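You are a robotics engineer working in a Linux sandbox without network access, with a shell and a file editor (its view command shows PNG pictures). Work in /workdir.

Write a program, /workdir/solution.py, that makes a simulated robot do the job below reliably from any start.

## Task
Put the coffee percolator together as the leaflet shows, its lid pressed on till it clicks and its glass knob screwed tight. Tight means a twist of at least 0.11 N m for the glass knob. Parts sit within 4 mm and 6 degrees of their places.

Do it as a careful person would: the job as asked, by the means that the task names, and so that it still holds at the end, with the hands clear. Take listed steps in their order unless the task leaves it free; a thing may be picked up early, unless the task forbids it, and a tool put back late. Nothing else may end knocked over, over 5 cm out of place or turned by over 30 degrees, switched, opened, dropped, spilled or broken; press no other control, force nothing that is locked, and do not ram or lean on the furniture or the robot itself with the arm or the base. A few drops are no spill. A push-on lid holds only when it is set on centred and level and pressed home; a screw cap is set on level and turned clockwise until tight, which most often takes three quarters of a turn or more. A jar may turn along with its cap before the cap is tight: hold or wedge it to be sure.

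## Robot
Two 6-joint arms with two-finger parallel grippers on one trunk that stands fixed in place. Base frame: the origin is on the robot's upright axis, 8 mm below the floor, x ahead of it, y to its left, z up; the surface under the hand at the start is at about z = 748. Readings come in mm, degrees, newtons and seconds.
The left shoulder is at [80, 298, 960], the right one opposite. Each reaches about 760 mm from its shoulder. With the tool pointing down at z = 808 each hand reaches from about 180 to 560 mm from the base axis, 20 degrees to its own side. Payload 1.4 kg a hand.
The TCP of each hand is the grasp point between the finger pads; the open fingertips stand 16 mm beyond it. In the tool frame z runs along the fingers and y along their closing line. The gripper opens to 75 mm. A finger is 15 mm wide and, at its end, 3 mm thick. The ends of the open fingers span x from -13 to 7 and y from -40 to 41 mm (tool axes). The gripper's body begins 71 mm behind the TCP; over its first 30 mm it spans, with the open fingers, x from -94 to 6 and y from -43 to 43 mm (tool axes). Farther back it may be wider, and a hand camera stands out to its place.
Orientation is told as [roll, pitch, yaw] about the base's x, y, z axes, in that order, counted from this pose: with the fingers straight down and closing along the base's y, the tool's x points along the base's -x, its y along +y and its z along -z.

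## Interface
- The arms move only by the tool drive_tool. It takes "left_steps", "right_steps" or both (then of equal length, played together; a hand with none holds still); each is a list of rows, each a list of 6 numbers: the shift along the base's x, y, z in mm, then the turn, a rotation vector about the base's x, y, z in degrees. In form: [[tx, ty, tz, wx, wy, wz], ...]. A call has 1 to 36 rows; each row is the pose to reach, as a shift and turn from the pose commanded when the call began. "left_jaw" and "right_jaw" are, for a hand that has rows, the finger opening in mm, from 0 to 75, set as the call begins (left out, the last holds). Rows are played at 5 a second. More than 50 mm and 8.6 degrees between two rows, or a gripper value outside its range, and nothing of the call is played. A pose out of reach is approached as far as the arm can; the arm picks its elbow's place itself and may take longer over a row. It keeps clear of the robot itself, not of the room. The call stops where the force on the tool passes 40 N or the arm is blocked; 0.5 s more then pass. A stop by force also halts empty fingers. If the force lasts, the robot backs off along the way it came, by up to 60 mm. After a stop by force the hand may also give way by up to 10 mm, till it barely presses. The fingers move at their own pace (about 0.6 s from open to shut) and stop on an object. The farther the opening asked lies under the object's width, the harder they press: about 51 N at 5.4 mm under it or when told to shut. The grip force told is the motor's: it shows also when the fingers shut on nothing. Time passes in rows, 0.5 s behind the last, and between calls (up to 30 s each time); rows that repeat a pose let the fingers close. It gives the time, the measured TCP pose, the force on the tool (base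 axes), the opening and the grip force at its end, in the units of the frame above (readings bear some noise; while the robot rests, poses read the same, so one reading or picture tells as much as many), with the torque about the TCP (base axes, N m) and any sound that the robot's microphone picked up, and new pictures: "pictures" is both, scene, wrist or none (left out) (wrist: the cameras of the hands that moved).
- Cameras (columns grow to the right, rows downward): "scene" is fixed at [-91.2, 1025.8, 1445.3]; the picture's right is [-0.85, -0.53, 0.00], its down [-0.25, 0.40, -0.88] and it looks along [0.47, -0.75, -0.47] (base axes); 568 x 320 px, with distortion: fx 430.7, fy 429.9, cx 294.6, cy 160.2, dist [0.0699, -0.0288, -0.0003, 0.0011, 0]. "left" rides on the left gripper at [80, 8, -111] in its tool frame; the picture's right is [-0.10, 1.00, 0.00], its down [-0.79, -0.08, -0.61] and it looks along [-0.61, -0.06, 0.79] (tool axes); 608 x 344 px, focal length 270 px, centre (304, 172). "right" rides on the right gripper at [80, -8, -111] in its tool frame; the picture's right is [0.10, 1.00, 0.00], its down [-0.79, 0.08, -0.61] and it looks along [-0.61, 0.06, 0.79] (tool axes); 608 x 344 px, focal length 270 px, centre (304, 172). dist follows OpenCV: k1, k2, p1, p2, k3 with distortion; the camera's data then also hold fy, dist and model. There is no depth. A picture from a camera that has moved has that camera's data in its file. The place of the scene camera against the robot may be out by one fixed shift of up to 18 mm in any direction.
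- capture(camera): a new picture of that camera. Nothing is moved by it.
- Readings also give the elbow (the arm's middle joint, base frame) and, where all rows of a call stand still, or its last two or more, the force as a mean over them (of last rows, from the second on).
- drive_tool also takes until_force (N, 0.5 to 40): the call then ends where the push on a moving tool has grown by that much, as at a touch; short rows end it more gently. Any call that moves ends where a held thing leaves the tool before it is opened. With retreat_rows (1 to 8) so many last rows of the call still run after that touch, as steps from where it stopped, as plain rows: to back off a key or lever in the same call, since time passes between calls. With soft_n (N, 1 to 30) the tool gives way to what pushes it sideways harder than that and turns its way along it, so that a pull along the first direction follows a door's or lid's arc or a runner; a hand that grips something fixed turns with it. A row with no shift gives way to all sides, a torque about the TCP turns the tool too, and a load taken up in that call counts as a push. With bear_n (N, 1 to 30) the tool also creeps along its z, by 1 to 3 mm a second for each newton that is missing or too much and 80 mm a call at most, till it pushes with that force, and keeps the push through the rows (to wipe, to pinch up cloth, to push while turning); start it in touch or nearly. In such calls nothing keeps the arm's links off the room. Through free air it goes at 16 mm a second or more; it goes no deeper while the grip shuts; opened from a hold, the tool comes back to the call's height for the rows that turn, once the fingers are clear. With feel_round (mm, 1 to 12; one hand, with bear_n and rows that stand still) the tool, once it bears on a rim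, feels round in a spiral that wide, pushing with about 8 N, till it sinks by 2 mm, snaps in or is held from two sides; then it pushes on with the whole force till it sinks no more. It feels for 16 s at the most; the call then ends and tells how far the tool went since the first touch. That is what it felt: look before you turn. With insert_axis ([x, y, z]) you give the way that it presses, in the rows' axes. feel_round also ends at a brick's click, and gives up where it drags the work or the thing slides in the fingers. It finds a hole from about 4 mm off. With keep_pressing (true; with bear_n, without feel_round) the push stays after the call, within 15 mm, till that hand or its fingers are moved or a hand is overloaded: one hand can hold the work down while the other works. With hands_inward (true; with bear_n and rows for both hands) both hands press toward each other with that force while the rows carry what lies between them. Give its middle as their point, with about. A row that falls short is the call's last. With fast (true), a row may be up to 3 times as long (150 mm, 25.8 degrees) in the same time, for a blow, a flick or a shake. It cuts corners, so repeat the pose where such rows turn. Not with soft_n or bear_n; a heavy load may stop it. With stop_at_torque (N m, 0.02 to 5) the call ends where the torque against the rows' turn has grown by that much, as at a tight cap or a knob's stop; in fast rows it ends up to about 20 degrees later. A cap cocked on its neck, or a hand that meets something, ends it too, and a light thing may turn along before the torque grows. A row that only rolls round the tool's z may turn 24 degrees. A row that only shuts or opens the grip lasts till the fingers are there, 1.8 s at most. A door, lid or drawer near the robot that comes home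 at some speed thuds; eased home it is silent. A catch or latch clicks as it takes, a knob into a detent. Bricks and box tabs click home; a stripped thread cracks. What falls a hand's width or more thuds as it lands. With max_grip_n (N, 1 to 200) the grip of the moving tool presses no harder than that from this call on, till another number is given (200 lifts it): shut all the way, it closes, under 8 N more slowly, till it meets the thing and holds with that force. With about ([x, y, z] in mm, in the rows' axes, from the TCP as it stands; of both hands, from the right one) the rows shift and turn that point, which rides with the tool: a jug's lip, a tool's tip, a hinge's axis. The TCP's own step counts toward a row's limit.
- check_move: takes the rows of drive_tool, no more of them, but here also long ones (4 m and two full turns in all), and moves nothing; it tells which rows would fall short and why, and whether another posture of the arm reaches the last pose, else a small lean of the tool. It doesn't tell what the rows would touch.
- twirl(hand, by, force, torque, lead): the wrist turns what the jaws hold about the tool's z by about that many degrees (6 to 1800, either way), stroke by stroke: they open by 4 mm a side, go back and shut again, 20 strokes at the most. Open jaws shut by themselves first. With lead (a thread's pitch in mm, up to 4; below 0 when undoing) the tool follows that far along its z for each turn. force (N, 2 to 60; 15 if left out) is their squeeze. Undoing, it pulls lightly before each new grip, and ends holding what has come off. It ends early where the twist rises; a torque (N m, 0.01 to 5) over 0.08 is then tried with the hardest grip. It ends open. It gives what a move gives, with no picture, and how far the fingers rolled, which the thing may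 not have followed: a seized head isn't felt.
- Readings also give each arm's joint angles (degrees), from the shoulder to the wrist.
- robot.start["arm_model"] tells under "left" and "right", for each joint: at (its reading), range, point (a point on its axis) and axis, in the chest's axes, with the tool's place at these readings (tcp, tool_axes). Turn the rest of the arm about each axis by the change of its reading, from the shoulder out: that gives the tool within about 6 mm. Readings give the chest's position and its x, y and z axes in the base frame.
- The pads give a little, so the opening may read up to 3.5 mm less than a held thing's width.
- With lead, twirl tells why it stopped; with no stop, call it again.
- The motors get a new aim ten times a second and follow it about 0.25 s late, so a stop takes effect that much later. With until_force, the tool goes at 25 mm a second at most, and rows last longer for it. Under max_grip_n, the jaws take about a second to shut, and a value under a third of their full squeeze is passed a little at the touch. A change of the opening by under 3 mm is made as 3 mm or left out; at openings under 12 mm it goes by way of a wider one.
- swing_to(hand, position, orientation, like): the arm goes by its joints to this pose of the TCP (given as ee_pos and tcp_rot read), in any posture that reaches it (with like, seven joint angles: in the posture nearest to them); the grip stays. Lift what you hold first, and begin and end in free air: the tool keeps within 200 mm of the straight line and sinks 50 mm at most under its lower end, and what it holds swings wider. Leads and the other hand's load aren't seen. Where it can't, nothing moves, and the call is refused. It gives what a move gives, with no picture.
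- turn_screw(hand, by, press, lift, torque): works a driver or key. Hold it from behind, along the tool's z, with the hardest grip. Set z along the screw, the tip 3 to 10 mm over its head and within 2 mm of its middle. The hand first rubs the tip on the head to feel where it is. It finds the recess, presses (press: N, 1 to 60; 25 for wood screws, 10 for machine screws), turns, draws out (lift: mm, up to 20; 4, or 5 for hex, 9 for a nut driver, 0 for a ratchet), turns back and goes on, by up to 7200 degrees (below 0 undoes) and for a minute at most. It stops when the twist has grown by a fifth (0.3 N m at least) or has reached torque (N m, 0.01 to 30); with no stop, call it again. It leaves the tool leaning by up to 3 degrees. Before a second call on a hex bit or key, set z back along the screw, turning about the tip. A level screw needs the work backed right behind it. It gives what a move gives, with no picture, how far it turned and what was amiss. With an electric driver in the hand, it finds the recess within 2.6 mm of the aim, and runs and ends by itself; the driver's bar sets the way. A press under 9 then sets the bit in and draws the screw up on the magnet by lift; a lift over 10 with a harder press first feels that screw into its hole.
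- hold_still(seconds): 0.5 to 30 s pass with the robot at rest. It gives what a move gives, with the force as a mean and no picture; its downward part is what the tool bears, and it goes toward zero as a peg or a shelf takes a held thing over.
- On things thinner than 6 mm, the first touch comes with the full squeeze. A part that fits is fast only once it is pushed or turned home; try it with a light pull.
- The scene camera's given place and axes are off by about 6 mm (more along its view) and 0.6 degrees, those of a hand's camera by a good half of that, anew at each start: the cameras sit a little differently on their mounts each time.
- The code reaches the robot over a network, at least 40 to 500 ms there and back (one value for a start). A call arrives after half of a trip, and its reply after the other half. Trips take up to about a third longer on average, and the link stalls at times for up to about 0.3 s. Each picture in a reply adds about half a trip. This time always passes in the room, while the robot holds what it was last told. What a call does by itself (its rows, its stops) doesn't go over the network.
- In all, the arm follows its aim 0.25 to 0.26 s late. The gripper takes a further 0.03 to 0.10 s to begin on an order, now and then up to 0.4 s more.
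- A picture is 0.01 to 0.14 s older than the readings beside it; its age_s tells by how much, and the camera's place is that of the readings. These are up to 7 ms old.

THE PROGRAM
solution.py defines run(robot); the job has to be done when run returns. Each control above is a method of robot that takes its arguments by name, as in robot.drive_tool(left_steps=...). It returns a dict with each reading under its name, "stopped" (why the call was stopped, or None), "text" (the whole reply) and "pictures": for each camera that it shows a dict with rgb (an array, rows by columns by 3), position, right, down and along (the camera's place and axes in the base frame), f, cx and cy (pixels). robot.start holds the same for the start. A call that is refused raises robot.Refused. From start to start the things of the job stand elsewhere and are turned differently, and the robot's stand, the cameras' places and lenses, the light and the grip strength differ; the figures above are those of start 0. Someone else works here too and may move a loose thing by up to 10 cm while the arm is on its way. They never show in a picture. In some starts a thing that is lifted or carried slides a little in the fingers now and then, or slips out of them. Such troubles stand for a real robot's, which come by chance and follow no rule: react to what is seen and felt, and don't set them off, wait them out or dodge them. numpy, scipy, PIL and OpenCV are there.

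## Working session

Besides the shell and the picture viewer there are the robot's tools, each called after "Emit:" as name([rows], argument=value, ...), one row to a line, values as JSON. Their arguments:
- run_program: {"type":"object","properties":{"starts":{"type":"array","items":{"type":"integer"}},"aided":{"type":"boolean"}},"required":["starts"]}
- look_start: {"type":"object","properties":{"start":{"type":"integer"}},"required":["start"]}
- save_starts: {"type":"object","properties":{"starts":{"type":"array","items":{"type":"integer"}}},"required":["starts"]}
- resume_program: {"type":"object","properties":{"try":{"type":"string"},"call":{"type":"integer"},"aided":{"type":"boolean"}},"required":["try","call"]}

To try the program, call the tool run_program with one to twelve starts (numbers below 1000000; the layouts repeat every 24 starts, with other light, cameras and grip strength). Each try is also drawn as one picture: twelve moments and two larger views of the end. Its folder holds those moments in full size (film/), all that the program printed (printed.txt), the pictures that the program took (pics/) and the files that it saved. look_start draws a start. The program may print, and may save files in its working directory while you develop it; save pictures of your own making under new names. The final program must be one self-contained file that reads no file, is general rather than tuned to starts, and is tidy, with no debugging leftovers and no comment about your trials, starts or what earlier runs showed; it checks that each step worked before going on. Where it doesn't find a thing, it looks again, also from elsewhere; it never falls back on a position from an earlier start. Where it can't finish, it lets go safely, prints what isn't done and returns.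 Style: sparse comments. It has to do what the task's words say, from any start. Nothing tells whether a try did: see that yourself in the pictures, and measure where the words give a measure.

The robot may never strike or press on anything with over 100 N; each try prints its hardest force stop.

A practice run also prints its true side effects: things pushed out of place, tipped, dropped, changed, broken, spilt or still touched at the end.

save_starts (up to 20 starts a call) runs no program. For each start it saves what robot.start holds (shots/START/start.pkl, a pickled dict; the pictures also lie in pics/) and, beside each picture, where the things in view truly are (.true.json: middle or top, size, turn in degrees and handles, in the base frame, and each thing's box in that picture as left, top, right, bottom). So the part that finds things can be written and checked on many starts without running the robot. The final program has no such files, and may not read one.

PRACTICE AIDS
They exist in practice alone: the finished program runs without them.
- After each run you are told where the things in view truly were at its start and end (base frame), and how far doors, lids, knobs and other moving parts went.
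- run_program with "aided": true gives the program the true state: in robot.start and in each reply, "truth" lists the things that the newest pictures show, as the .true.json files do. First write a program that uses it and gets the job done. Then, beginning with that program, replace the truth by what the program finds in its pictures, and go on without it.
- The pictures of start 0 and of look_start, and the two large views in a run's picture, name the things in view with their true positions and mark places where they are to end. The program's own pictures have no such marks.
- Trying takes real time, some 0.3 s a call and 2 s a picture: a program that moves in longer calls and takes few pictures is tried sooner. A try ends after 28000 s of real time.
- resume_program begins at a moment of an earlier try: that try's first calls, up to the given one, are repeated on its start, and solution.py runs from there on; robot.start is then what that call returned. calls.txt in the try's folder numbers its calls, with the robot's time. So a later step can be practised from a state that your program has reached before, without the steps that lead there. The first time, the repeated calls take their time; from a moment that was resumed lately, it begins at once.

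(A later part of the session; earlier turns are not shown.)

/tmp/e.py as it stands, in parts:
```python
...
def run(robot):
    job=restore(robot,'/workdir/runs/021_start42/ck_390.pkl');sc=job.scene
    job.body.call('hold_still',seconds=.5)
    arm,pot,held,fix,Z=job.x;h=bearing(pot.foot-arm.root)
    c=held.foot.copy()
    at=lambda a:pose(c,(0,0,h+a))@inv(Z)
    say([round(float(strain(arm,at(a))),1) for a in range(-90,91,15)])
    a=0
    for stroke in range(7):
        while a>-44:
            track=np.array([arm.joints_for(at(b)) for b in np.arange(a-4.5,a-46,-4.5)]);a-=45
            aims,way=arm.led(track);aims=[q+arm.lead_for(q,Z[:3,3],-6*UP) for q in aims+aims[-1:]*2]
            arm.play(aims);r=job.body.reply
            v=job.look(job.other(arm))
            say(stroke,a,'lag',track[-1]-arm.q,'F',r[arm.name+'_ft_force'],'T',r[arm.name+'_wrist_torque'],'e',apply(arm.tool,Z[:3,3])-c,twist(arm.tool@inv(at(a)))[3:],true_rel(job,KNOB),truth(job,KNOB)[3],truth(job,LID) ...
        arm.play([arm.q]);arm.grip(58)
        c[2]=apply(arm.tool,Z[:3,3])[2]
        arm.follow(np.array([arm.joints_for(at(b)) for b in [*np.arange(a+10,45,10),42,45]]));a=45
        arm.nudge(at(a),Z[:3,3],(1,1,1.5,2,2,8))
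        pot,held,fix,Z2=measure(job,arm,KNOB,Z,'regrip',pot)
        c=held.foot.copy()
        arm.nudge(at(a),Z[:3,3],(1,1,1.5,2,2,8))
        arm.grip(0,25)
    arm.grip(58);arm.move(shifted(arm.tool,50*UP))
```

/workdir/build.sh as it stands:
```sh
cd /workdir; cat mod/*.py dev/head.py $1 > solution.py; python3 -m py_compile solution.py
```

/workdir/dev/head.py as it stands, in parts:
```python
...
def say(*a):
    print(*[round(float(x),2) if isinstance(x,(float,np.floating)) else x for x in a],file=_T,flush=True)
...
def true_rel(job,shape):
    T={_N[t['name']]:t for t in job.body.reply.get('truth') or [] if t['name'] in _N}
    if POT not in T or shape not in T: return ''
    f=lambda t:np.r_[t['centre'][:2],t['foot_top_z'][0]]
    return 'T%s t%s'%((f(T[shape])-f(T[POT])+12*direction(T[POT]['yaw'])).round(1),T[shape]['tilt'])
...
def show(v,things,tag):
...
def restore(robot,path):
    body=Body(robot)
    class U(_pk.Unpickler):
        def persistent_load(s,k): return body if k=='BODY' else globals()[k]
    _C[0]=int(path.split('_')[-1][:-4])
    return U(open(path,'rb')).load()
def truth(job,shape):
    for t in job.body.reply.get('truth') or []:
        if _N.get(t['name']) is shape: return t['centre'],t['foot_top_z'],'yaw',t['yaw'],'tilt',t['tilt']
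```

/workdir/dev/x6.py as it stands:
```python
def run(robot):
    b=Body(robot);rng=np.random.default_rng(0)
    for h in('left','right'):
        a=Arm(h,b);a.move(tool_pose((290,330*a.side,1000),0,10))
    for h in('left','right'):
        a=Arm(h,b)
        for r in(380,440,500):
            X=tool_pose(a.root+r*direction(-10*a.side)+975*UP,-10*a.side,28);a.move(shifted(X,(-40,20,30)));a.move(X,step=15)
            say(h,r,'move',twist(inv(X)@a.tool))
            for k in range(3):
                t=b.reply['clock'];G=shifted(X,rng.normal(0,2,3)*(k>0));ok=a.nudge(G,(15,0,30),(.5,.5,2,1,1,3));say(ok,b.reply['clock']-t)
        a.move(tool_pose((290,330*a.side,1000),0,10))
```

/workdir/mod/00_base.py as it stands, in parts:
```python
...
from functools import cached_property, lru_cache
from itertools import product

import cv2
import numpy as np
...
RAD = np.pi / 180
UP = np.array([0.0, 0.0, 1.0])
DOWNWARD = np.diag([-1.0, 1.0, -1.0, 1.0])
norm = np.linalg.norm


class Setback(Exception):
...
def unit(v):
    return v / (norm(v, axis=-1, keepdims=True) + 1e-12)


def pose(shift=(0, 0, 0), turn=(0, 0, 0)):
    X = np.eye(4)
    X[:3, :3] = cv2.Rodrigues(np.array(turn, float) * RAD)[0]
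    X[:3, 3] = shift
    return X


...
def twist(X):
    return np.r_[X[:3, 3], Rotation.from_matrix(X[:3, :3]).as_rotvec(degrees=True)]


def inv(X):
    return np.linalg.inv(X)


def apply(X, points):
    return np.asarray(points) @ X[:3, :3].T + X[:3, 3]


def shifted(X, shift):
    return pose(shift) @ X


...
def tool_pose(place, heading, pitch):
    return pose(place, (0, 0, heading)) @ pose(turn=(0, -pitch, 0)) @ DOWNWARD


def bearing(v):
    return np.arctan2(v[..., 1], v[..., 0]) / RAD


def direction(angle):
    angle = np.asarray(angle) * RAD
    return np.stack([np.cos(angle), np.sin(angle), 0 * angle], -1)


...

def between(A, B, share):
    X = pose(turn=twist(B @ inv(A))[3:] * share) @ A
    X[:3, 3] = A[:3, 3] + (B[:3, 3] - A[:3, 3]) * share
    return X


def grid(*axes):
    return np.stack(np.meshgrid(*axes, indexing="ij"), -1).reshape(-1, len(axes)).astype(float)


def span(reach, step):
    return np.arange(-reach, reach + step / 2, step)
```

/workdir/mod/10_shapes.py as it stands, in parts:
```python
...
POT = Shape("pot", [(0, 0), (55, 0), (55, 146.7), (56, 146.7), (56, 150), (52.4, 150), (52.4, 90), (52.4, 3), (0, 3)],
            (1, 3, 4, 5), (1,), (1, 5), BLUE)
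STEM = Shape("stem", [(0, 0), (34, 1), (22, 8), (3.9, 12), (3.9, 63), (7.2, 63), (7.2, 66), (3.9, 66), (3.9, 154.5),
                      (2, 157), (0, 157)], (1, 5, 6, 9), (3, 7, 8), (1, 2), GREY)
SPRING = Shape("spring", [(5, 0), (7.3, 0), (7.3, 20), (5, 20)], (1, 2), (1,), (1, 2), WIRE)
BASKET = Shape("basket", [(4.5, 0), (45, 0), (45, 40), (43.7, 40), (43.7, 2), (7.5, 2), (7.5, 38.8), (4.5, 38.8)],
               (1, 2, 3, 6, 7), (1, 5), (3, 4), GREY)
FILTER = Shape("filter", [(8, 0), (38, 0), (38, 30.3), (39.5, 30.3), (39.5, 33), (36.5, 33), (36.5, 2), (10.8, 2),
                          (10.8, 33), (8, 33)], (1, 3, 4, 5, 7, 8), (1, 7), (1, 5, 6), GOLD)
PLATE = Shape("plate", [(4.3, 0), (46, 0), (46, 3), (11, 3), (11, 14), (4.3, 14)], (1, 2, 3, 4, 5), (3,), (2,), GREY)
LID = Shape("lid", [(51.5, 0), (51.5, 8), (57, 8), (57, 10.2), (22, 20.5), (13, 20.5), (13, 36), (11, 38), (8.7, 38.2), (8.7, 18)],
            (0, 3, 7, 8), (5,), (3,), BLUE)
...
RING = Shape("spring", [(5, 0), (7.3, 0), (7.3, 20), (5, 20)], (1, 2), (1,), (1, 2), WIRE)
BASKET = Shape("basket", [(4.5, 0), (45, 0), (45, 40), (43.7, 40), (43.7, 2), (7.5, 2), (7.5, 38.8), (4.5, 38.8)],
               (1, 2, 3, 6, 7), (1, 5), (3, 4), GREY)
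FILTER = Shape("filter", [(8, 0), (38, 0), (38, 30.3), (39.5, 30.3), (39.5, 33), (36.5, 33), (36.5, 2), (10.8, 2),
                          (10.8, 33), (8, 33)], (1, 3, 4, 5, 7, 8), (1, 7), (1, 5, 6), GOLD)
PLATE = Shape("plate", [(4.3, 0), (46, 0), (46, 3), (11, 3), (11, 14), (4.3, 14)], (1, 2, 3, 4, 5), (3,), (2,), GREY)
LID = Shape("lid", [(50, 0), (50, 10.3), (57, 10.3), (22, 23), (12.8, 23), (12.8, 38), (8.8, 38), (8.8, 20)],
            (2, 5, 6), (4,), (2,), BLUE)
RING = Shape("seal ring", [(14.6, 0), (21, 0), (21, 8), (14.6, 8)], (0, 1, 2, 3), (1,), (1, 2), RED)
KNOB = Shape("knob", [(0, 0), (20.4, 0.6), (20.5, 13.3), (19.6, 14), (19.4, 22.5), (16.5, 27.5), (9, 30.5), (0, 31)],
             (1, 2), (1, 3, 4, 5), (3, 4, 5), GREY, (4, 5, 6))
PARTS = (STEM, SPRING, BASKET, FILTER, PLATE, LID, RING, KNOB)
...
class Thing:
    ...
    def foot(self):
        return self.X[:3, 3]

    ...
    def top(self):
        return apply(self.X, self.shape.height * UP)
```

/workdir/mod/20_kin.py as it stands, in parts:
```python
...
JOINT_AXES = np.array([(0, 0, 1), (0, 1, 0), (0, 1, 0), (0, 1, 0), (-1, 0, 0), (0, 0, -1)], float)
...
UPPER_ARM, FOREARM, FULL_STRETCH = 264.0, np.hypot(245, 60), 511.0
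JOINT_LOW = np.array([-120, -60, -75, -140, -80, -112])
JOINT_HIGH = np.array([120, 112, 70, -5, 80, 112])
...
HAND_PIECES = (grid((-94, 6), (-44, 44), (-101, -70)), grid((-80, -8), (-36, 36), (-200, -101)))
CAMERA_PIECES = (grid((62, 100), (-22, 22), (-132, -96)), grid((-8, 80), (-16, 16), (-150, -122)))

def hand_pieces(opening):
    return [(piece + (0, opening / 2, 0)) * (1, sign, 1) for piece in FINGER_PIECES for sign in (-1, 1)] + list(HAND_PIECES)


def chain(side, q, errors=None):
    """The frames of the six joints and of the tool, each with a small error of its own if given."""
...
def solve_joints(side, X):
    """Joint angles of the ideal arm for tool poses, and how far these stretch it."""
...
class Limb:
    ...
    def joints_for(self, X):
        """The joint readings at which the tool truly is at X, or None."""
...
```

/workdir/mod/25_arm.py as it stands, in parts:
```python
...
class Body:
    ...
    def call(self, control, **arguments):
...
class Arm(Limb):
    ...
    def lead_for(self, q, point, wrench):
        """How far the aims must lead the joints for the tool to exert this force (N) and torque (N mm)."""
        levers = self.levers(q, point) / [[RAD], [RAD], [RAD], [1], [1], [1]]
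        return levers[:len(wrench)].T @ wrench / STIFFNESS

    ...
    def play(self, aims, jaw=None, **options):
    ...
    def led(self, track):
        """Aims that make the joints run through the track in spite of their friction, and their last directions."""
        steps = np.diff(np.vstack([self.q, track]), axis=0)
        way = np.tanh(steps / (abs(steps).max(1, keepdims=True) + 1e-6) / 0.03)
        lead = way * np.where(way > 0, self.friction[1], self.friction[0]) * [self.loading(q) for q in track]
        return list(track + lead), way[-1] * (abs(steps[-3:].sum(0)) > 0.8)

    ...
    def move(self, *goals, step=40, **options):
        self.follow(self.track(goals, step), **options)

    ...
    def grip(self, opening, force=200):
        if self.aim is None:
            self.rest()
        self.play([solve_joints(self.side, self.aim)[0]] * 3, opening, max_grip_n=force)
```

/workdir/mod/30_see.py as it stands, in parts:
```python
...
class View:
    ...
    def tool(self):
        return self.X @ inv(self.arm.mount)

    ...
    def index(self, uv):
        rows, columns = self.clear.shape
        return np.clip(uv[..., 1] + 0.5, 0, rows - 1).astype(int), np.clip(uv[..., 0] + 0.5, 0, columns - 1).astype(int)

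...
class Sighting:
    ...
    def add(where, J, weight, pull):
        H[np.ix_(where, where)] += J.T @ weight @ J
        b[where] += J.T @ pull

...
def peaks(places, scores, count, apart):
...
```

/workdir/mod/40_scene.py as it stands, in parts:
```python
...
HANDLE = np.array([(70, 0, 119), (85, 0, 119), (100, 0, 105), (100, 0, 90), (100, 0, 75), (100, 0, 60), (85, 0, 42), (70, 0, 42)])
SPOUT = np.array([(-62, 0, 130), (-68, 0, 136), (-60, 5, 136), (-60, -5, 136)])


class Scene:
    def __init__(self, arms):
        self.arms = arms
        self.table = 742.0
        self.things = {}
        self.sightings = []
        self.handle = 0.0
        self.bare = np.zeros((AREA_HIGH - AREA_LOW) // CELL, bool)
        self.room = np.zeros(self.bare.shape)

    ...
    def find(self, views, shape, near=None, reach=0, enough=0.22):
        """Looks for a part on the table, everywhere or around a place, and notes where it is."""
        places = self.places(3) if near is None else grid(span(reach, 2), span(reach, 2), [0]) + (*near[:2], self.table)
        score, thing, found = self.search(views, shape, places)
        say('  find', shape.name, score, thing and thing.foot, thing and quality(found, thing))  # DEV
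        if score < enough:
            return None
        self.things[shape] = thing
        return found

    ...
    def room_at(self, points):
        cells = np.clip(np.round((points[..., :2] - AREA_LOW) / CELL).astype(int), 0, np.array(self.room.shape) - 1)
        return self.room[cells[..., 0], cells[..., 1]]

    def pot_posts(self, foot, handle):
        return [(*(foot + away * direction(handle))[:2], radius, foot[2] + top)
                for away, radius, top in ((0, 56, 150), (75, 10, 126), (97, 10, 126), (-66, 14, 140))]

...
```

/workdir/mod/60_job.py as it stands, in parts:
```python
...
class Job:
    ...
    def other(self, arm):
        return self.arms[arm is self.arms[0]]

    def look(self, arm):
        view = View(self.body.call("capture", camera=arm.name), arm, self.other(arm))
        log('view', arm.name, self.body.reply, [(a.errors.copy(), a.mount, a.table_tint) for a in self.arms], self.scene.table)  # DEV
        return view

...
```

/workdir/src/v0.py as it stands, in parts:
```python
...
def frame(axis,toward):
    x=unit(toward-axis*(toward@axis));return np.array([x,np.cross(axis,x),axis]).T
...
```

```bash
cd /workdir && d=$(ls -d runs/*|tail -1); cut -c1-240 $d/log.txt | grep -v ' d \['; cat $d/printed.txt | tail -5
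```

```text
[1017.0, 0.0, 0.0, 0.0, 0.0, 0.0, 0.0, 0.0, 0.0, 0.0, 0.0, 0.0, 6.7]
0 -45 lag [ 0.02 -0.04 -0.11  0.11  0.28  0.49] F [-3.3, -3.5, 3.4] T [0.02, 0.08, 0.1] e [-0.53  0.12 -0.86] [-0.02  0.24  0.5 ] T[ -1.4   0.4 178. ] t0 -105.0 -44.0 -28.0
regrip rel [  0.12   0.15 177.49] (out,left) [0.19 0.06] lean [-0.17 -0.44] potlean [0.1  0.05] [0.79, 0.78, 0.76, 0.85] T[ -1.4   0.4 178. ] t0 ('yaw', -28.0, 'tilt', 0) ('yaw', -105.0)
1 0 lag [-0.12 -0.41  0.3  -0.15 -0.02  0.31] F [0.3, 0.5, 2.6] T [-0.1, -0.02, 0.08] e [ 0.14  0.74 -1.52] [-0.28  0.13  0.39] T[ -1.4   1.4 177. ] t0 -151.0 -44.0 -28.0
1 -45 lag [-0.01 -0.28  0.01  0.01 -0.06  0.2 ] F [-3.0, -4.7, 3.8] T [0.18, 0.06, 0.06] e [-0.04 -0.39 -1.96] [-0.3   0.19  0.17] T[ -1.4   0.4 177. ] t0 163.0 -44.0 -28.0
regrip rel [  0.22   0.21 176.46] (out,left) [0.3  0.05] lean [-0.19 -0.33] potlean [0.08 0.03] [0.78, 0.82, 0.77, 0.88] T[ -1.4   0.4 177. ] t0 ('yaw', -28.0, 'tilt', 0) ('yaw', 163.0)
2 0 lag [-0.14 -0.19  0.07  0.06  0.01  0.38] F [-0.1, 0.2, 3.0] T [-0.03, -0.07, 0.08] e [-0.01  0.91 -0.93] [-0.17 -0.04  0.49] T[ -0.4   0.4 176. ] t0 120.0 -44.0 -28.0
2 -45 lag [ 0.06 -0.3   0.21 -0.15  0.1   0.27] F [-4.2, -4.8, 4.0] T [0.16, 0.01, 0.06] e [ 0.13 -0.33 -1.27] [-0.19  0.27  0.21] T[ -0.4   0.4 176. ] t0 74.0 -44.0 -28.0
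regrip rel [  0.3    0.36 175.5 ] (out,left) [0.45 0.12] lean [-0.31 -0.33] potlean [0.08 0.01] [0.77, 0.83, 0.77, 0.84] T[ -0.4   0.4 176. ] t0 ('yaw', -28.0, 'tilt', 0) ('yaw', 74.0)
3 0 lag [-0.05 -0.06 -0.    0.01  0.06  0.28] F [0.1, -1.2, 2.4] T [-0.07, -0.04, 0.06] e [-0.2   0.27 -0.47] [-0.09  0.01  0.33] T[ -0.4   1.4 175. ] t0 30.0 -44.0 -28.0
3 -45 lag [ 0.15 -0.16  0.07 -0.12  0.26  0.36] F [-4.7, -4.2, 4.5] T [0.08, 0.09, 0.08] e [-0.16 -0.76 -1.01] [-0.08  0.35  0.26] T[ -1.4   0.4 175. ] t0 -16.0 -44.0 -28.0
regrip rel [  0.21   0.45 174.48] (out,left) [0.43 0.25] lean [-0.32 -0.5 ] potlean [0.1  0.02] [0.75, 0.81, 0.77, 0.84] T[ -1.4   0.4 175. ] t0 ('yaw', -28.0, 'tilt', 0) ('yaw', -16.0)
4 0 lag [-0.01 -0.21  0.34 -0.28  0.11  0.6 ] F [1.7, -0.6, 3.4] T [-0.03, -0.04, 0.1] e [ 0.33  0.01 -0.02] [-0.23  0.04  0.59] T[ -0.4   0.4 174. ] t0 -60.0 -44.0 -28.0
4 -45 lag [ 0.12 -0.29  0.4  -0.43  0.16  0.21] F [-3.5, -3.7, 4.2] T [0.13, 0.05, 0.11] e [-0.04 -0.69 -0.47] [-0.17  0.37  0.11] T[ -0.4   0.4 174. ] t0 -106.0 -44.0 -28.0
regrip rel [  0.28   0.39 173.52] (out,left) [0.45 0.16] lean [-0.48 -0.72] potlean [0.06 0.08] [0.78, 0.78, 0.77, 0.82] T[ -0.4   0.4 174. ] t0 ('yaw', -28.0, 'tilt', 0) ('yaw', -106.0)
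5 0 lag [-0.15 -0.25 -0.15  0.25  0.07  0.29] F [1.4, 1.4, 1.2] T [-0.08, -0.02, 0.09] e [-0.42  0.95 -2.42] [-0.15  0.09  0.43] T[ -0.4   1.4 173. ] t0 -151.0 -44.0 -28.0
5 -45 lag [ 0.09 -0.39  0.02 -0.01  0.25  0.26] F [-4.2, -3.7, 3.2] T [0.07, 0.05, 0.1] e [-0.29 -0.29 -2.85] [-0.15  0.47  0.21] T[ -0.4   0.4 173. ] t0 164.0 -44.0 -28.0
regrip rel [  0.26   0.35 172.62] (out,left) [0.41 0.14] lean [-0.26 -0.25] potlean [ 0.11 -0.03] [0.74, 0.82, 0.75, 0.83] T[ -0.5   1.2 173. ] t0 ('yaw', -29.0, 'tilt', 0) ('yaw', 163.0)
6 0 lag [-0.07 -0.06 -0.23  0.24  0.1   0.36] F [1.3, -0.3, 1.8] T [-0.02, 0.01, 0.13] e [-0.38  0.3  -1.45] [-0.09  0.01  0.43] T[ -0.5   1.2 172. ] t0 119.0 -44.0 -29.0
6 -45 lag [ 0.12 -0.22 -0.03 -0.01  0.35  0.42] F [-3.9, -5.1, 4.5] T [0.24, 0.01, 0.09] e [-0.46 -0.43 -1.89] [-0.07  0.45  0.36] T[ -0.5   1.2 172. ] t0 73.0 -44.0 -29.0
regrip rel [  0.23   0.29 171.59] (out,left) [0.36 0.1 ] lean [-0.14 -0.11] potlean [ 0.09 -0.07] [0.74, 0.82, 0.75, 0.84] T[ -0.5   1.2 172. ] t0 ('yaw', -29.0, 'tilt', 0) ('yaw', 73.0)
```

```bash
cd /workdir && tail -4 runs/022_start42/calls.txt && python3 - <<'E'
s=open('/workdir/dev/e3.py').read()
s=s.replace("c=held.foot.copy()\n    at","c=apply(arm.tool,Z[:3,3])\n    at").replace("    a=0\n","    a=45\n").replace("range(7)","range(3)").replace("np.arange(a-4.5,a-46,-4.5)]);a-=45","np.arange(a-3,a-16,-3)]);a-=15").replace("'F',r[arm.name+'_ft_force'],","").replace(",twist(arm.tool@inv(at(a)))[3:]","")
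open('/workdir/dev/e4.py','w').write(s)
E
cat dev/e0.py dev/e4.py > /tmp/e.py; sh build.sh /tmp/e.py
```

```text
461 521.4 s capture
462 524.0 s drive_tool
463 525.3 s drive_tool
464 527.1 s drive_tool
```

Emit:
resume_program(try="022_start42", call=462, aided=true)

```text
start 42: the program crashed; ended at 525 s after 2 calls; force stops 0; side effects: perk knob is still touched; picture: runs/023_start42/film.png
truly, at the start (base frame, mm): percolator pot middle [428.0, -59.0, 822.0], turned -28.0 degrees; pump stem middle [630.0, 14.0, 826.0], turned -86.0 degrees; stem spring middle [348.0, 68.0, 757.0], turned -145.0 degrees; coffee basket middle [537.0, 176.0, 767.0], turned -89.0 degrees; mesh filter middle [407.0, 137.0, 764.0], turned -81.0 degrees; spreader plate middle [683.0, -201.0, 754.0], turned 155.0 degrees; seal ring middle [682.0, -79.0, 751.0], turned -19.0 degrees; percolator lid middle [523.0, -252.0, 766.0], turned -76.0 degrees; glass knob middle [413.0, -212.0, 763.0], turned -80.0 degrees; cover thumb nut middle [384.0, 381.0, 753.0], turned -84.0 degrees
truly, at the end (base frame, mm): percolator pot middle [427.0, -59.0, 822.0], turned -29.0 degrees; seal ring middle [416.0, -53.0, 913.0], turned -17.0 degrees; percolator lid middle [416.0, -52.0, 908.0], turned -44.0 degrees; glass knob middle [416.0, -52.0, 934.0], turned 73.0 degrees; panel cover middle [564.0, 346.0, 779.0], turned 6.0 degrees
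Traceback (most recent call last):
  File "solution.py", line 367, in call
    self.reply = {**self.reply, **getattr(self.robot, control)(**arguments)}
                                  ~~~~~~~~~~~~~~~~~~~~~~~~~~~~^^^^^^^^^^^^^
Refused: row 1 steps farther than a row can; nothing moved

The above exception was the direct cause of the following exception:

Traceback (most recent call last):
  File "solution.py", line 1450, in run
    arm.play(aims);r=job.body.reply
    ~~~~~~~~^^^^^^
  File "solution.py", line 424, in play
    reply = self.body.call("drive_tool", fast=True, **{self.name + "_steps": rows}, **options)
  File "solution.py", line 369, in call
    raise Setback(f"a move was refused ({refusal})") from refusal
<run_path>.Setback: a move was refused (row 1 steps farther than a row can; nothing moved)
```

```bash
cd /workdir && d=$(ls -d runs/*|tail -1); cut -c1-240 $d/log.txt | grep -v ' d \['; cat $d/printed.txt | tail -5
```

```text
[9.6, 0.0, 0.0, 0.0, 0.0, 0.0, 0.0, 0.0, 0.0, 0.0, 0.0, 0.0, 2.3]
  File "solution.py", line 424, in play
    reply = self.body.call("drive_tool", fast=True, **{self.name + "_steps": rows}, **options)
  File "solution.py", line 369, in call
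    raise Setback(f"a move was refused ({refusal})") from refusal
<run_path>.Setback: a move was refused (row 1 steps farther than a row can; nothing moved)
```

```bash
cd /workdir && sed -i 's/arm,pot,held,fix,Z=job.x;/arm,pot,held,fix,Z=job.x;arm.aim=None;/' dev/e4.py; cat dev/e0.py dev/e4.py > /tmp/e.py; sh build.sh /tmp/e.py
```

```text
(no output)
```

Emit:
resume_program(try="022_start42", call=462, aided=true)

```text
start 42: the program ran to its end; ended at 597 s after 64 calls; force stops 0; side effects: none; picture: runs/024_start42/film.png
truly, at the start (base frame, mm): percolator pot middle [428.0, -59.0, 822.0], turned -28.0 degrees; pump stem middle [630.0, 14.0, 826.0], turned -86.0 degrees; stem spring middle [348.0, 68.0, 757.0], turned -145.0 degrees; coffee basket middle [537.0, 176.0, 767.0], turned -89.0 degrees; mesh filter middle [407.0, 137.0, 764.0], turned -81.0 degrees; spreader plate middle [683.0, -201.0, 754.0], turned 155.0 degrees; seal ring middle [682.0, -79.0, 751.0], turned -19.0 degrees; percolator lid middle [523.0, -252.0, 766.0], turned -76.0 degrees; glass knob middle [413.0, -212.0, 763.0], turned -80.0 degrees; cover thumb nut middle [384.0, 381.0, 753.0], turned -84.0 degrees
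truly, at the end (base frame, mm): percolator pot middle [405.0, -50.0, 822.0], turned -148.0 degrees; seal ring middle [415.0, -43.0, 913.0], turned -146.0 degrees; percolator lid middle [416.0, -43.0, 908.0], turned -173.0 degrees; glass knob middle [416.0, -43.0, 933.0], turned 165.0 degrees; cover thumb nut middle [384.0, 381.0, 753.0], turned -84.0 degrees; panel cover middle [564.0, 346.0, 779.0], turned 6.0 degrees; cover thumb nut middle [375.0, 456.0, 753.0], turned -84.0 degrees
```

```bash
cd /workdir && d=$(ls -d runs/*|tail -1); cut -c1-240 $d/log.txt | grep -v ' d \['; cat $d/printed.txt | tail -5
```

```text
[9.6, 0.0, 0.0, 0.0, 0.0, 0.0, 0.0, 0.0, 0.0, 0.0, 0.0, 0.0, 2.3]
0 30 lag [-0.06 -0.02 -0.09  0.03  0.16  0.29] T [-0.01, -0.08, 0.09] e [-0.56  0.49 -0.61] T[ -0.5   1.2 172. ] t0 58.0 -44.0 -29.0
0 15 lag [-0.07 -0.26  0.29 -0.25 -0.05 -0.02] T [0.11, 0.01, 0.06] e [-0.13  0.39 -0.6 ] T[ -0.5   1.2 172. ] t0 43.0 -44.0 -29.0
0 0 lag [-0.1  -0.25  0.1  -0.12 -0.08 -0.03] T [0.1, 0.1, 0.09] e [-0.43  0.3  -1.38] T[ -0.5   1.2 171. ] t0 27.0 -44.0 -29.0
0 -15 lag [ 0.01 -0.26  0.04 -0.02  0.23  0.24] T [0.04, -0.01, 0.12] e [-0.37  0.29 -1.72] T[ -0.5   1.2 171. ] t0 13.0 -44.0 -29.0
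0 -30 lag [ 0.09 -0.31  0.09 -0.11  0.3   0.1 ] T [0.19, 0.05, 0.06] e [-0.34 -0.02 -1.94] T[ -0.5   1.2 171. ] t0 -3.0 -44.0 -29.0
0 -45 lag [ 0.17 -0.23  0.07 -0.24  0.38 -0.22] T [0.32, -0.04, 0.05] e [-0.67 -0.4  -1.6 ] T[ -0.5   1.2 171. ] t0 -18.0 -45.0 -29.0
regrip rel [  0.26   0.23 170.51] (out,left) [0.35 0.04] lean [-0.2   0.09] potlean [ 0.08 -0.04] [0.73, 0.8, 0.77, 0.83] T[ -0.5   1.2 171. ] t0 ('yaw', -29.0, 'tilt', 0) ('yaw', -18.0)
1 30 lag [-0.12  0.04  0.04 -0.09  0.04  0.39] T [-0.04, 0.09, 0.05] e [-0.42  0.62  0.39] T[ -0.5   1.2 171. ] t0 -33.0 -45.0 -29.0
1 15 lag [-0.    0.13 -0.22  0.22  0.18  0.46] T [-0.13, 0.04, 0.07] e [-0.02  0.22  0.02] T[ -0.5   1.2 171. ] t0 -48.0 -45.0 -29.0
1 0 lag [-0.03 -0.05 -0.04  0.04  0.24  0.67] T [-0.17, -0.02, 0.12] e [-0.26  0.27 -0.57] T[ -0.5   1.2 170. ] t0 -62.0 -45.0 -29.0
1 -15 lag [-0.11 -0.15  0.12 -0.16  0.77  1.42] T [0.03, 0.06, 0.27] e [-1.57  1.3  -0.74] T[ -0.7   0.4 170. ] t0 -76.0 -55.0 -39.0
1 -30 lag [-0.31 -0.05 -0.02  0.1   0.86  1.19] T [0.02, 0.09, 0.26] e [-2.53  3.26 -0.67] T[ -0.6   0.5 170. ] t0 -91.0 -70.0 -52.0
1 -45 lag [-0.21  0.06 -0.23  0.72  0.95  1.47] T [0.01, 0.11, 0.27] e [-1.18  3.77 -0.61] T[ -0.1   1.  170. ] t0 -106.0 -85.0 -66.0
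regrip rel [  0.19   0.08 170.18] (out,left) [ 0.21 -0.04] lean [ 0.   -0.05] potlean [-0.01 -0.06] [0.73, 0.81, 0.78, 0.85] T[ -0.1   1.  170. ] t0 ('yaw', -66.0, 'tilt', 0) ('yaw', -106.0)
2 30 lag [-0.16  0.13 -0.13 -0.67  0.37  0.95] T [-0.04, 0.02, 0.23] e [-3.58 -0.28 -0.33] T[  0.3   1.2 170. ] t0 -120.0 -98.0 -79.0
2 15 lag [-0.16  0.42 -0.63 -0.01  0.75  0.98] T [0.03, 0.07, 0.3] e [-3.74  0.81 -0.31] T[  0.4   1.  170. ] t0 -135.0 -113.0 -93.0
2 0 lag [-0.15  0.08 -0.18 -0.35  0.93  1.28] T [-0.04, 0.02, 0.24] e [-3.62  1.04 -0.79] T[ -0.3   0.5 170. ] t0 -149.0 -128.0 -106.0
2 -15 lag [-0.19 -0.09 -0.06  0.36  1.09  1.48] T [-0.06, 0.03, 0.21] e [-1.33  3.47 -0.82] T[  1.    0.6 170. ] t0 -164.0 -142.0 -120.0
2 -30 lag [-0.19 -0.02 -0.23  0.85  0.83  1.42] T [-0.02, 0.11, 0.25] e [-0.09  3.64 -0.83] T[  0.7   0.4 170. ] t0 -179.0 -157.0 -134.0
2 -45 lag [-0.27 -0.36  0.4   0.36  0.82  1.  ] T [0.04, 0.11, 0.27] e [-0.31  4.91 -0.72] T[  0.8   0.6 170. ] t0 166.0 -172.0 -148.0
regrip rel [ -0.04   0.21 170.16] (out,left) [0.09 0.2 ] lean [0.12 0.02] potlean [ 0.   -0.05] [0.71, 0.76, 0.77, 0.84] T[  0.8   0.6 170. ] t0 ('yaw', -148.0, 'tilt', 0) ('yaw', 166.0)
```

```bash
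cd /workdir
cat > dev/e5.py <<'E'
def run(robot):
    job=restore(robot,'/workdir/runs/021_start42/ck_390.pkl');sc=job.scene
    job.body.call('hold_still',seconds=.5)
    arm,pot,held,fix,Z=job.x;arm.aim=None;h=bearing(pot.foot-arm.root)
    c=apply(arm.tool,Z[:3,3])
    at=lambda a:pose(c,(0,0,h+a))@inv(Z)
    a=45
    for F in (2,6,10,14,18,22,26,30):
        track=np.array([arm.joints_for(at(b)) for b in np.arange(a-2,a-11,-2)]);a-=10
        aims,way=arm.led(track);aims=[q+arm.lead_for(q,Z[:3,3],-F*UP) for q in [arm.q]+aims+aims[-1:]*2]
        arm.play(aims);r=job.body.reply
        v=job.look(job.other(arm))
        say(F,a,'lag',track[-1]-arm.q,'F',r[arm.name+'_ft_force'],'T',r[arm.name+'_wrist_torque'],'e',apply(arm.tool,Z[:3,3])-c,true_rel(job,KNOB),truth(job,KNOB)[3],truth(job,LID)[3],truth(job,POT)[3],arm.opening)
    show(v,[],'a');show(job.look(arm),[],'a')
    say([job.body.call('hold_still',seconds=.5)[arm.name+'_wrist_torque'][2] for _ in range(8)])
    arm.play([arm.q]);arm.grip(58);arm.move(shifted(arm.tool,50*UP))
E
cat dev/e0.py dev/e5.py > /tmp/e.py; sh build.sh /tmp/e.py
```

```text
(no output)
```

Emit:
resume_program(try="024_start42", call=524, aided=true)

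```text
start 42: the program ran to its end; ended at 627 s after 30 calls; force stops 0; side effects: none; picture: runs/025_start42/film.png
truly, at the start (base frame, mm): percolator pot middle [428.0, -59.0, 822.0], turned -28.0 degrees; pump stem middle [630.0, 14.0, 826.0], turned -86.0 degrees; stem spring middle [348.0, 68.0, 757.0], turned -145.0 degrees; coffee basket middle [537.0, 176.0, 767.0], turned -89.0 degrees; mesh filter middle [407.0, 137.0, 764.0], turned -81.0 degrees; spreader plate middle [683.0, -201.0, 754.0], turned 155.0 degrees; seal ring middle [682.0, -79.0, 751.0], turned -19.0 degrees; percolator lid middle [523.0, -252.0, 766.0], turned -76.0 degrees; glass knob middle [413.0, -212.0, 763.0], turned -80.0 degrees; cover thumb nut middle [384.0, 381.0, 753.0], turned -84.0 degrees
truly, at the end (base frame, mm): percolator pot middle [401.0, -26.0, 822.0], turned 159.0 degrees; seal ring middle [413.0, -30.0, 913.0], turned 137.0 degrees; percolator lid middle [413.0, -31.0, 908.0], turned 112.0 degrees; glass knob middle [413.0, -31.0, 933.0], turned 88.0 degrees; panel cover middle [564.0, 346.0, 779.0], turned 6.0 degrees
```

```bash
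cd /workdir && d=$(ls -d runs/*|tail -1); cut -c1-240 $d/log.txt | grep -v ' d \['; cat $d/printed.txt | tail -5
```

```text
2 35 lag [-0.15  0.1  -0.07 -0.78  0.24  0.65] F [4.9, 2.3, 3.1] T [0.03, 0.08, 0.22] e [-3.68 -0.64 -0.24] T[  0.9   0.5 170. ] t0 156.0 177.0 -158.0 39.6
6 25 lag [-0.15  0.4  -0.62 -0.4   0.56  0.88] F [3.7, 1.2, 6.6] T [0.0, 0.1, 0.25] e [-4.74 -0.48 -0.7 ] T[  0.3   0.3 170. ] t0 146.0 168.0 -167.0 39.6
10 15 lag [-0.22  0.26 -0.56 -0.47  0.89  1.16] F [1.7, 0.8, 7.9] T [-0.03, 0.02, 0.27] e [-5.67  0.37 -1.53] T[  0.  -0. 170.] t0 137.0 159.0 -175.0 39.6
14 5 lag [-0.25 -0.03 -0.33 -0.3   1.2   1.62] F [1.3, 0.2, 11.8] T [0.02, 0.02, 0.38] e [-4.81  1.78 -2.37] T[  0.    0.2 170. ] t0 127.0 149.0 179.0 39.6
18 -5 lag [-0.35 -0.65  0.42 -0.7   1.47  1.92] F [-3.2, -3.4, 17.5] T [0.02, -0.03, 0.36] e [-4.56  3.48 -3.37] T[  1.1  -0.5 170. ] t0 118.0 140.0 173.0 39.6
22 -15 lag [-0.45 -1.05  0.94 -0.93  1.87  2.28] F [-3.7, -3.4, 21.8] T [0.07, -0.04, 0.41] e [-4.98  5.39 -3.99] T[  0.3   0.5 170. ] t0 108.0 131.0 168.0 39.6
26 -25 lag [-0.55 -1.35  0.28 -0.19  2.18  2.34] F [-2.0, -2.3, 23.5] T [-0.01, 0.08, 0.45] e [-6.59  6.44 -9.24] T[  0.5  -0.5 170. ] t0 99.0 122.0 163.0 39.6
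30 -35 lag [-0.48 -1.6   0.37 -0.17  2.86  2.67] F [-2.9, -2.8, 27.0] T [0.0, 0.05, 0.44] e [ -7.71   7.52 -10.89] T[  0.8  -0.7 170. ] t0 90.0 114.0 159.0 40.0
#1#2[0.24, 0.22, 0.17, 0.17, 0.18, 0.2, 0.2, 0.2]
```

```bash
cd /workdir
python3 - <<'E'
p='/workdir/mod/20_kin.py';s=open(p).read()
s=s.replace('''CAMERA_PIECES = (grid((62, 100), (-22, 22), (-132, -96)), grid((-8, 80), (-16, 16), (-150, -122)))''',
'''CAMERA_PIECES = (np.array([(x, y, z) for x, z in ((104, -121), (88, -101), (68, -117), (84, -137)) for y in (-21, 21)]),
                 grid((-8, 80), (-14, 14), (-140, -120)))''')
open(p,'w').write(s)

p='/workdir/mod/40_scene.py';s=open(p).read()
a=s.index('    def pot_posts');
s=s[:a]+'''    def posts_of(self, shape, foot, turn=0):
        """A part as upright cylinders: x, y, radius and top."""
        own = POSTS.get(shape, [(0, shape.radius, shape.height + 2)]) + (self.crown if shape is POT else [])
        return np.array([(*(foot + away * direction(self.handle + turn))[:2], r, self.table + z) for away, r, z in own])

    def posts(self, but=()):
        posts = [self.posts_of(shape, thing.foot) for shape, thing in self.things.items() if shape not in but]
        return np.vstack([(0, 0, 90, 1500), *posts])

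    def strangeness(self, points):
        """A cost for points that are low over places which are not bare."""
        return 4 * np.sqrt(((points[:, 2] < self.table + 55) & (self.room_at(points) == 0)).sum())


def gap_to(points, posts):
    aside = np.hypot(points[:, :1] - posts[:, 0], points[:, 1:2] - posts[:, 1]) - posts[:, 2]
    return np.maximum(aside, points[:, 2:] - posts[:, 3]).min()


def nearness(gap):
    return max(14 - gap, 0) ** 2 / 2 + IMPOSSIBLE * (gap < 3)


'''
s=s.replace('''SPOUT = np.array([(-62, 0, 130), (-68, 0, 136), (-60, 5, 136), (-60, -5, 136)])
''','''SPOUT = np.array([(-62, 0, 130), (-68, 0, 136), (-60, 5, 136), (-60, -5, 136)])
POSTS = {POT: [(0, 60, 152), (75, 13, 128), (97, 13, 128), (-66, 17, 143)], STEM: [(0, 34, 10), (0, 12, 160)],
         LID: [(0, 57, 15), (0, 35, 22), (0, 13, 39)], PLATE: [(0, 46, 3), (0, 11, 15)]}
IMPOSSIBLE = 1000
''').replace("        self.handle = 0.0\n","        self.handle = 0.0\n        self.crown = []\n")
s=s.replace("if score < enough:","if score <= enough:")
open(p,'w').write(s)
E
cat > mod/50_plan.py <<'E'
# ---------------------------------------------------------------- planning

FINGERTIP = np.array([6.8, 0, 12.8])
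BACK = pose((0, 0, -55))
PITCHES = np.r_[15:45:3, 45:57:1.5, 57:80:3]
STEM_TIP, NECK_TOP = 161.0, 180.0
RELAY_COST = 45


@dataclass
class Handling:
    """How a part is gripped, and the heights of its foot as it meets what is in the pot, is let go and sits."""
    grips: tuple
    width: float
    force: float
    steepest: float
    meets: float
    let_go: float
    sits: float


HANDLING = {
    POT: Handling((128,), 16, 200, 0, 0, 0, 0),
    STEM: Handling((128,), 12, 40, 54, 150, 4, 4),
    SPRING: Handling((6, 13), 15, 15, 50, STEM_TIP, 122, 70),
    BASKET: Handling((20, 28), 15, 40, 50, STEM_TIP, 118, 90),
    FILTER: Handling((15, 24), 22, 30, 45, STEM_TIP, 108, 93),
    PLATE: Handling((5, 7.5), 22, 40, 50, STEM_TIP, 137, 130),
    LID: Handling((23.5, 29), 26, 40, 36, 150, 142, 142),
    RING: Handling((2,), 42, 200, 50, NECK_TOP, 176, 162),
    KNOB: Handling((5, 10), 41, 25, 36, NECK_TOP, 178, 170.1),
}


def filled(pieces):
    points = np.vstack([(piece[:, None] * s + piece * (1 - s)).reshape(-1, 3) for piece in pieces for s in (0.17, 0.33, 0.5)])
    return thinned(np.vstack([*pieces, points]))


def thinned(points):
    return points[np.unique(np.round(points / 14), axis=0, return_index=True)[1]]


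@lru_cache
def hand_points(opening):
    return filled([*hand_pieces(opening), *CAMERA_PIECES, grid((-80, -8), (-36, 36), (-275, -200))])


def forearm_points(arm, X):
    elbow, wrist = (frame[:3, 3] for frame in chain(arm.side, solve_joints(arm.side, X)[0])[2:4])
    aside = 30 * direction(bearing(wrist - elbow) + 90)
    return np.vstack([np.linspace(elbow, wrist, 10) - 35 * UP + side * aside for side in (-1, 0, 1)])


def strain(arm, X):
    """A cost for poses near or past the arm's limits."""
    ideal = X.copy()
    ideal[..., :3, 3] -= arm.errors[:3]
    q, stretch = solve_joints(arm.side, ideal)
    q = q - (arm.errors.reshape(7, 6)[:6, 3:] * JOINT_AXES).sum(1)
    past = np.maximum(np.maximum(JOINT_LOW - q, q - JOINT_HIGH).max(-1) * 4, np.maximum(stretch - FULL_STRETCH, 200 - stretch))
    return np.maximum(past + 24, 0) ** 2 / 40 + IMPOSSIBLE * (past > 0)


def grasp_pose(place, heading, pitch):
    X = tool_pose((0, 0, 0), heading, pitch)
    return shifted(X, place - apply(X, FINGERTIP) - 1.5 * direction(heading))


def sweep(points, *poses):
    steps = [between(A, B, s) for A, B in zip(poses, poses[1:])
             for s in np.linspace(0, 1, 2 + int(distance(A, B) / 25))[1:]]
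    return np.vstack([apply(X, points) for X in steps])


def way_up(arm, X, points, posts, level):
    """The cost and end of the best straight way from X to where the hand and its load are above this level."""
    rise = level - apply(X, points)[:, 2].min()
    if rise <= 0:
        return 0, X
    inward = bearing(arm.root - X[:3, 3])
    options = []
    for back, aside in [(0, 0), *product((25, 60, 100, 160), (0, -50, 50))]:
        end = shifted(X, rise * UP + back * direction(inward + aside))
        cost = 3 * strain(arm, end) + back / 50
        if cost < IMPOSSIBLE:
            cost += nearness(gap_to(sweep(points, X, end), posts))
        options.append((cost, end))
        if cost < 4:
            break
    return min(options, key=first)


def route(scene, arm, start, goal, points, heights=()):
    """The cost and poses of a way that leads over everything, or at one of the given heights if that is clear."""
    posts = scene.posts()
    options = []
    for level in (*np.add(scene.table, heights), max(posts[1:, 3].max(initial=0), scene.table + 160) + 30):
        (up, A), (down, B) = (way_up(arm, X, points, posts, level) for X in (start, goal))
        across = sweep(points, A, B)
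        cost = up + down + nearness(gap_to(across, posts) - 4) + scene.strangeness(across) + (level - scene.table) / 30
        options.append((cost, [X for X in (A, B) if X is not start and X is not goal] + [goal]))
    return min(options, key=first)


def work_costs(arm, shape, pot_foot):
    """For each pitch, the cost of putting the part into a pot that stands there."""
    handling = HANDLING[shape]
    X = pose(pot_foot + handling.grips[0] * UP, (0, 0, bearing(pot_foot - arm.root))) @ UPRIGHT_GRASPS
    costs = sum(strain(arm, shifted(X, height * UP)) for height in (handling.let_go, max(handling.meets, STEM_TIP) + 32))
    return costs + IMPOSSIBLE * (PITCHES > handling.steepest)


UPRIGHT_GRASPS = np.array([grasp_pose(np.zeros(3), 0, pitch) for pitch in PITCHES])


@dataclass(eq=False)
class Grasp:
    arm: Arm
    X: np.ndarray
    pitch: int
    height: float
    cost: float
    points: np.ndarray


def grasps(scene, shape, foot):
    """All ways to reach a part that stands there, cheapest first. The pot is taken by the side of its rim."""
    handling = HANDLING[shape]
    approach = thinned(np.vstack([hand_points(handling.width + 22) - (0, 0, back) for back in (0, 22, 44, 66)]))
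    options = []
    for arm, aside, height, side in product(scene.arms, span(60, 12), handling.grips, (-54, 54) if shape is POT else (0,)):
        heading = bearing(foot - arm.root) + aside
        poses = pose(foot + height * UP + side * direction(heading + 90), (0, 0, heading)) @ UPRIGHT_GRASPS
        costs = (abs(PITCHES - (40 if shape in (POT, STEM) else 24)) / 6) ** 1.5 + (aside / 25) ** 2 + 2 * strain(arm, poses)
        costs += 3 * (height - handling.grips[0]) + max(-arm.side * foot[1], 0) / 30
        if shape is POT:
            costs += IMPOSSIBLE * (abs(np.cos((heading - scene.handle) * RAD)) < 0.55)
        for pitch in np.flatnonzero(costs < IMPOSSIBLE):
            X = poses[pitch]
            points = np.vstack([apply(X, approach), forearm_points(arm, X)])
            camera = apply(X, CAMERA_PIECES[0])[:, 2].min() - scene.table
            cost = costs[pitch] + max(10 - camera, 0) ** 2 / 4 + IMPOSSIBLE * (camera < 2) + scene.strangeness(points)
            options.append(Grasp(arm, X, pitch, height, cost, points[points[:, 2] < max(scene.table + 230, X[2, 3])]))
    return sorted(options, key=lambda grasp: grasp.cost)


def best_grasp(options, shape, posts, pot_foot=None):
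    """The cheapest grasp among the posts, and its cost. Given the pot's place, it must also serve to put the part in."""
    best, work = (IMPOSSIBLE, None), {}
    for grasp in options:
        cost = grasp.cost
        if cost >= best[0]:
            break
        if pot_foot is not None:
            if grasp.arm not in work:
                work[grasp.arm] = work_costs(grasp.arm, shape, pot_foot)
            cost += work[grasp.arm][grasp.pitch]
        if cost < best[0]:
            best = min(best, (cost + nearness(gap_to(grasp.points, posts)), grasp), key=first)
    return best


class Outlook:
    """Rates how hard the rest of the job would be with one thing standing elsewhere."""

    def __init__(self, scene, moved):
        self.scene, self.moved = scene, moved
        self.parts = [shape for shape in PARTS if shape in scene.things or shape is moved]
        self.options, self.posts = {}, {}
        for i, shape in enumerate(self.parts):
            self.posts[shape] = scene.posts([moved, *self.parts[:i + 1]])
            if shape is not moved:
                options = grasps(scene, shape, scene.things[shape].foot)
                for grasp in options:
                    grasp.cost += min(nearness(gap_to(grasp.points, self.posts[shape])), 2 * RELAY_COST)
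                self.options[shape] = sorted(options, key=lambda grasp: grasp.cost)

    def reach_cost(self, places):
        near, far = np.sort([norm((places - arm.root)[..., :2], axis=-1) for arm in self.scene.arms], 0)
        cost = np.maximum(abs(near - 420) - 50, 0) ** 2 / 300
        return cost + np.maximum(far - 540, 0) ** 2 / 600 * (self.moved is POT)

    def cost(self, foot, turn=0):
        own = self.scene.posts_of(self.moved, foot, turn)
        pot_foot = foot if self.moved is POT else self.scene.things[POT].foot
        total = self.reach_cost(foot)
        for shape in self.parts:
            if shape is self.moved:
                return total + best_grasp(grasps(self.scene, shape, foot), shape, self.posts[shape], pot_foot)[0]
            direct = best_grasp(self.options[shape], shape, own, pot_foot)[0]
            total += direct if direct < RELAY_COST else min(direct, RELAY_COST + best_grasp(self.options[shape], shape, own)[0], 300)
        return total

    def free_places(self, count):
        places, posts = self.scene.places(10), self.scene.posts([self.moved])
        gap = (norm(places[:, None, :2] - posts[:, :2], axis=2) - posts[:, 2]).min(1) - self.moved.radius
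        room = self.scene.room_at(places) - self.moved.radius
        costs = self.reach_cost(places) + np.maximum(70 - gap, 0) ** 2 / 100 + np.maximum(45 - room, 0) ** 2 / 60
        return peaks(places, (gap > 14) * (room > 8) / (1 + costs), count, 25 if self.moved is POT else 50)


def stand_for(scene, outlook, arm, start, Z):
    """The best place to set down a thing that is held as Z: its cost, the poses that lead there and the turn."""
    shape, held = outlook.moved, start @ Z
    body = np.vstack([shape.hull, apply(pose(turn=(0, 0, scene.handle - bearing(held[:3, 0]))), np.vstack([HANDLE, SPOUT]))])
    points = np.vstack([hand_points(HANDLING[shape].width + 22), apply(Z, body if shape is POT else shape.hull)])
    posts, options = scene.posts(), []
    for foot in outlook.free_places(40 if shape is POT else 8):
        later = None
        for aside in (0, -20, 20, -40, 40):
            heading = bearing(foot - arm.root) + aside
            X, turn = pose(foot + 14 * UP, (0, 0, heading)) @ inv(Z), heading - bearing(held[:3, 0])
            near = np.vstack([apply(shifted(X, -14 * UP), points), apply(X @ BACK, hand_points(50))])
            cost = strain(arm, X) + nearness(gap_to(near, posts)) + scene.strangeness(near) + abs(aside) / 20
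            if cost < IMPOSSIBLE:
                later = outlook.cost(foot, turn) if later is None or shape is POT else later
                options.append((cost + later + norm(foot - held[:3, 3]) / 60, X, turn))
    best = (3 * IMPOSSIBLE, None, 0)
    for cost, X, turn in sorted(options, key=first)[:40]:
        if cost < best[0]:
            way, poses = route(scene, arm, start, X, points, (14, 60))
            best = min(best, (cost + way, poses, turn), key=first)
    return best


def looking_at(arm, target, heading, pitch, away):
    X = tool_pose((0, 0, 0), heading, pitch)
    return shifted(X, target - apply(X @ arm.mount, away * unit(np.array([0, -0.12, 1]))))


def hands_gap(points, others):
    return cKDTree(others).query(points, distance_upper_bound=200)[0].min()


def lookout(scene, arm, target, busy, heading_of_other):
    """A pose from which this arm sees the target well and from the side, clear of the other hand's points."""
    points, posts, busy = hand_points(75), scene.posts(), thinned(busy)
    options = []
    for aside, pitch, away in product(span(45, 15), (20, 30, 40), (250, 280, 320, 370, 430)):
        heading = bearing(target - arm.root) + aside
        X = looking_at(arm, target, heading, pitch, away)
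        cost = strain(arm, X) + away / 20 + abs(pitch - 27) / 5 + abs(aside) / 20 + 20 * np.cos((heading - heading_of_other) * RAD) ** 2
        if cost < min(options, key=first, default=[IMPOSSIBLE])[0]:
            cost += nearness(gap_to(apply(X, points), posts) - 12) + nearness(hands_gap(apply(X, points), busy) - 35)
        options.append((cost, X))
    return min(options, key=first)[1]


E
python3 - <<'E'
p='/workdir/mod/00_base.py';s=open(p).read()
s=s.replace("from itertools import product\n","from itertools import product\nfrom operator import itemgetter\n").replace("norm = np.linalg.norm\n","norm = np.linalg.norm\nfirst = itemgetter(0)\n")
s=s.replace("def between(A","def distance(A, B):\n    return max(norm(B[:3, 3] - A[:3, 3]), 5 * norm(twist(B @ inv(A))[3:]))\n\n\ndef between(A")
open(p,'w').write(s)
E
cat dev/detect_test.py
```

```text
from dev.lib import *
from multiprocessing import Pool
def one(s):
    t0=time.time()
    L=pickle.load(open(f'runs/010_start{s}/log.pkl','rb'))
    A={h:Limb(h) for h in('left','right')};O={'left':'right','right':'left'}
    V=[View(r,A[h],A[O[h]]) for tag,h,r,_ in L if tag in('home','survey')]
    sc=Scene(list(A.values()))
    for a in A.values():
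        own=[v for v in V if v.arm is a];fit_mount(own[:4])
        for v in own: v.update()
        fit_table_tint(own,sc.table)
    T=truths([l[2] for l in L])
    sc.calibrate(V);t1=time.time()
    out=f'{s} n={len(sc.sightings)} dz={sc.table-T[POT][2,3]:.1f} '
    for k in(POT,LID,FILTER,RING,BASKET,PLATE,STEM,KNOB,SPRING):
        P=sc.places(3);fx=[v.station.fix.copy() for v in V]
        s2=sc.search(V,k,P[norm(P-T[k][:3,3],axis=1)>25])[0]
        for v,f in zip(V,fx): v.station.fix=f;v.update()
        score,t,S=sc.search(V,k,P)
        if t is None: out+=k.name+'?? ';continue
        sc.things[k]=t;e=norm((t.foot-T[k][:3,3])[:2])
        out+=f'{k.name[:3]} {score:.2f}/{s2:.2f} q{quality(S,t):.2f} e{e:.0f}{"!!" if e>8 else ""} | '
        sc.sightings=[x for x in sc.sightings if x.thing.shape is not k]+[x for x in S if x.quality>.45];sc.refine()
        for v in V: v.update()
    return out+'%.1f %.1fs'%(t1-t0,time.time()-t1)
with Pool(2) as p: print('\n'.join(p.map(one,range(24,36))))
```

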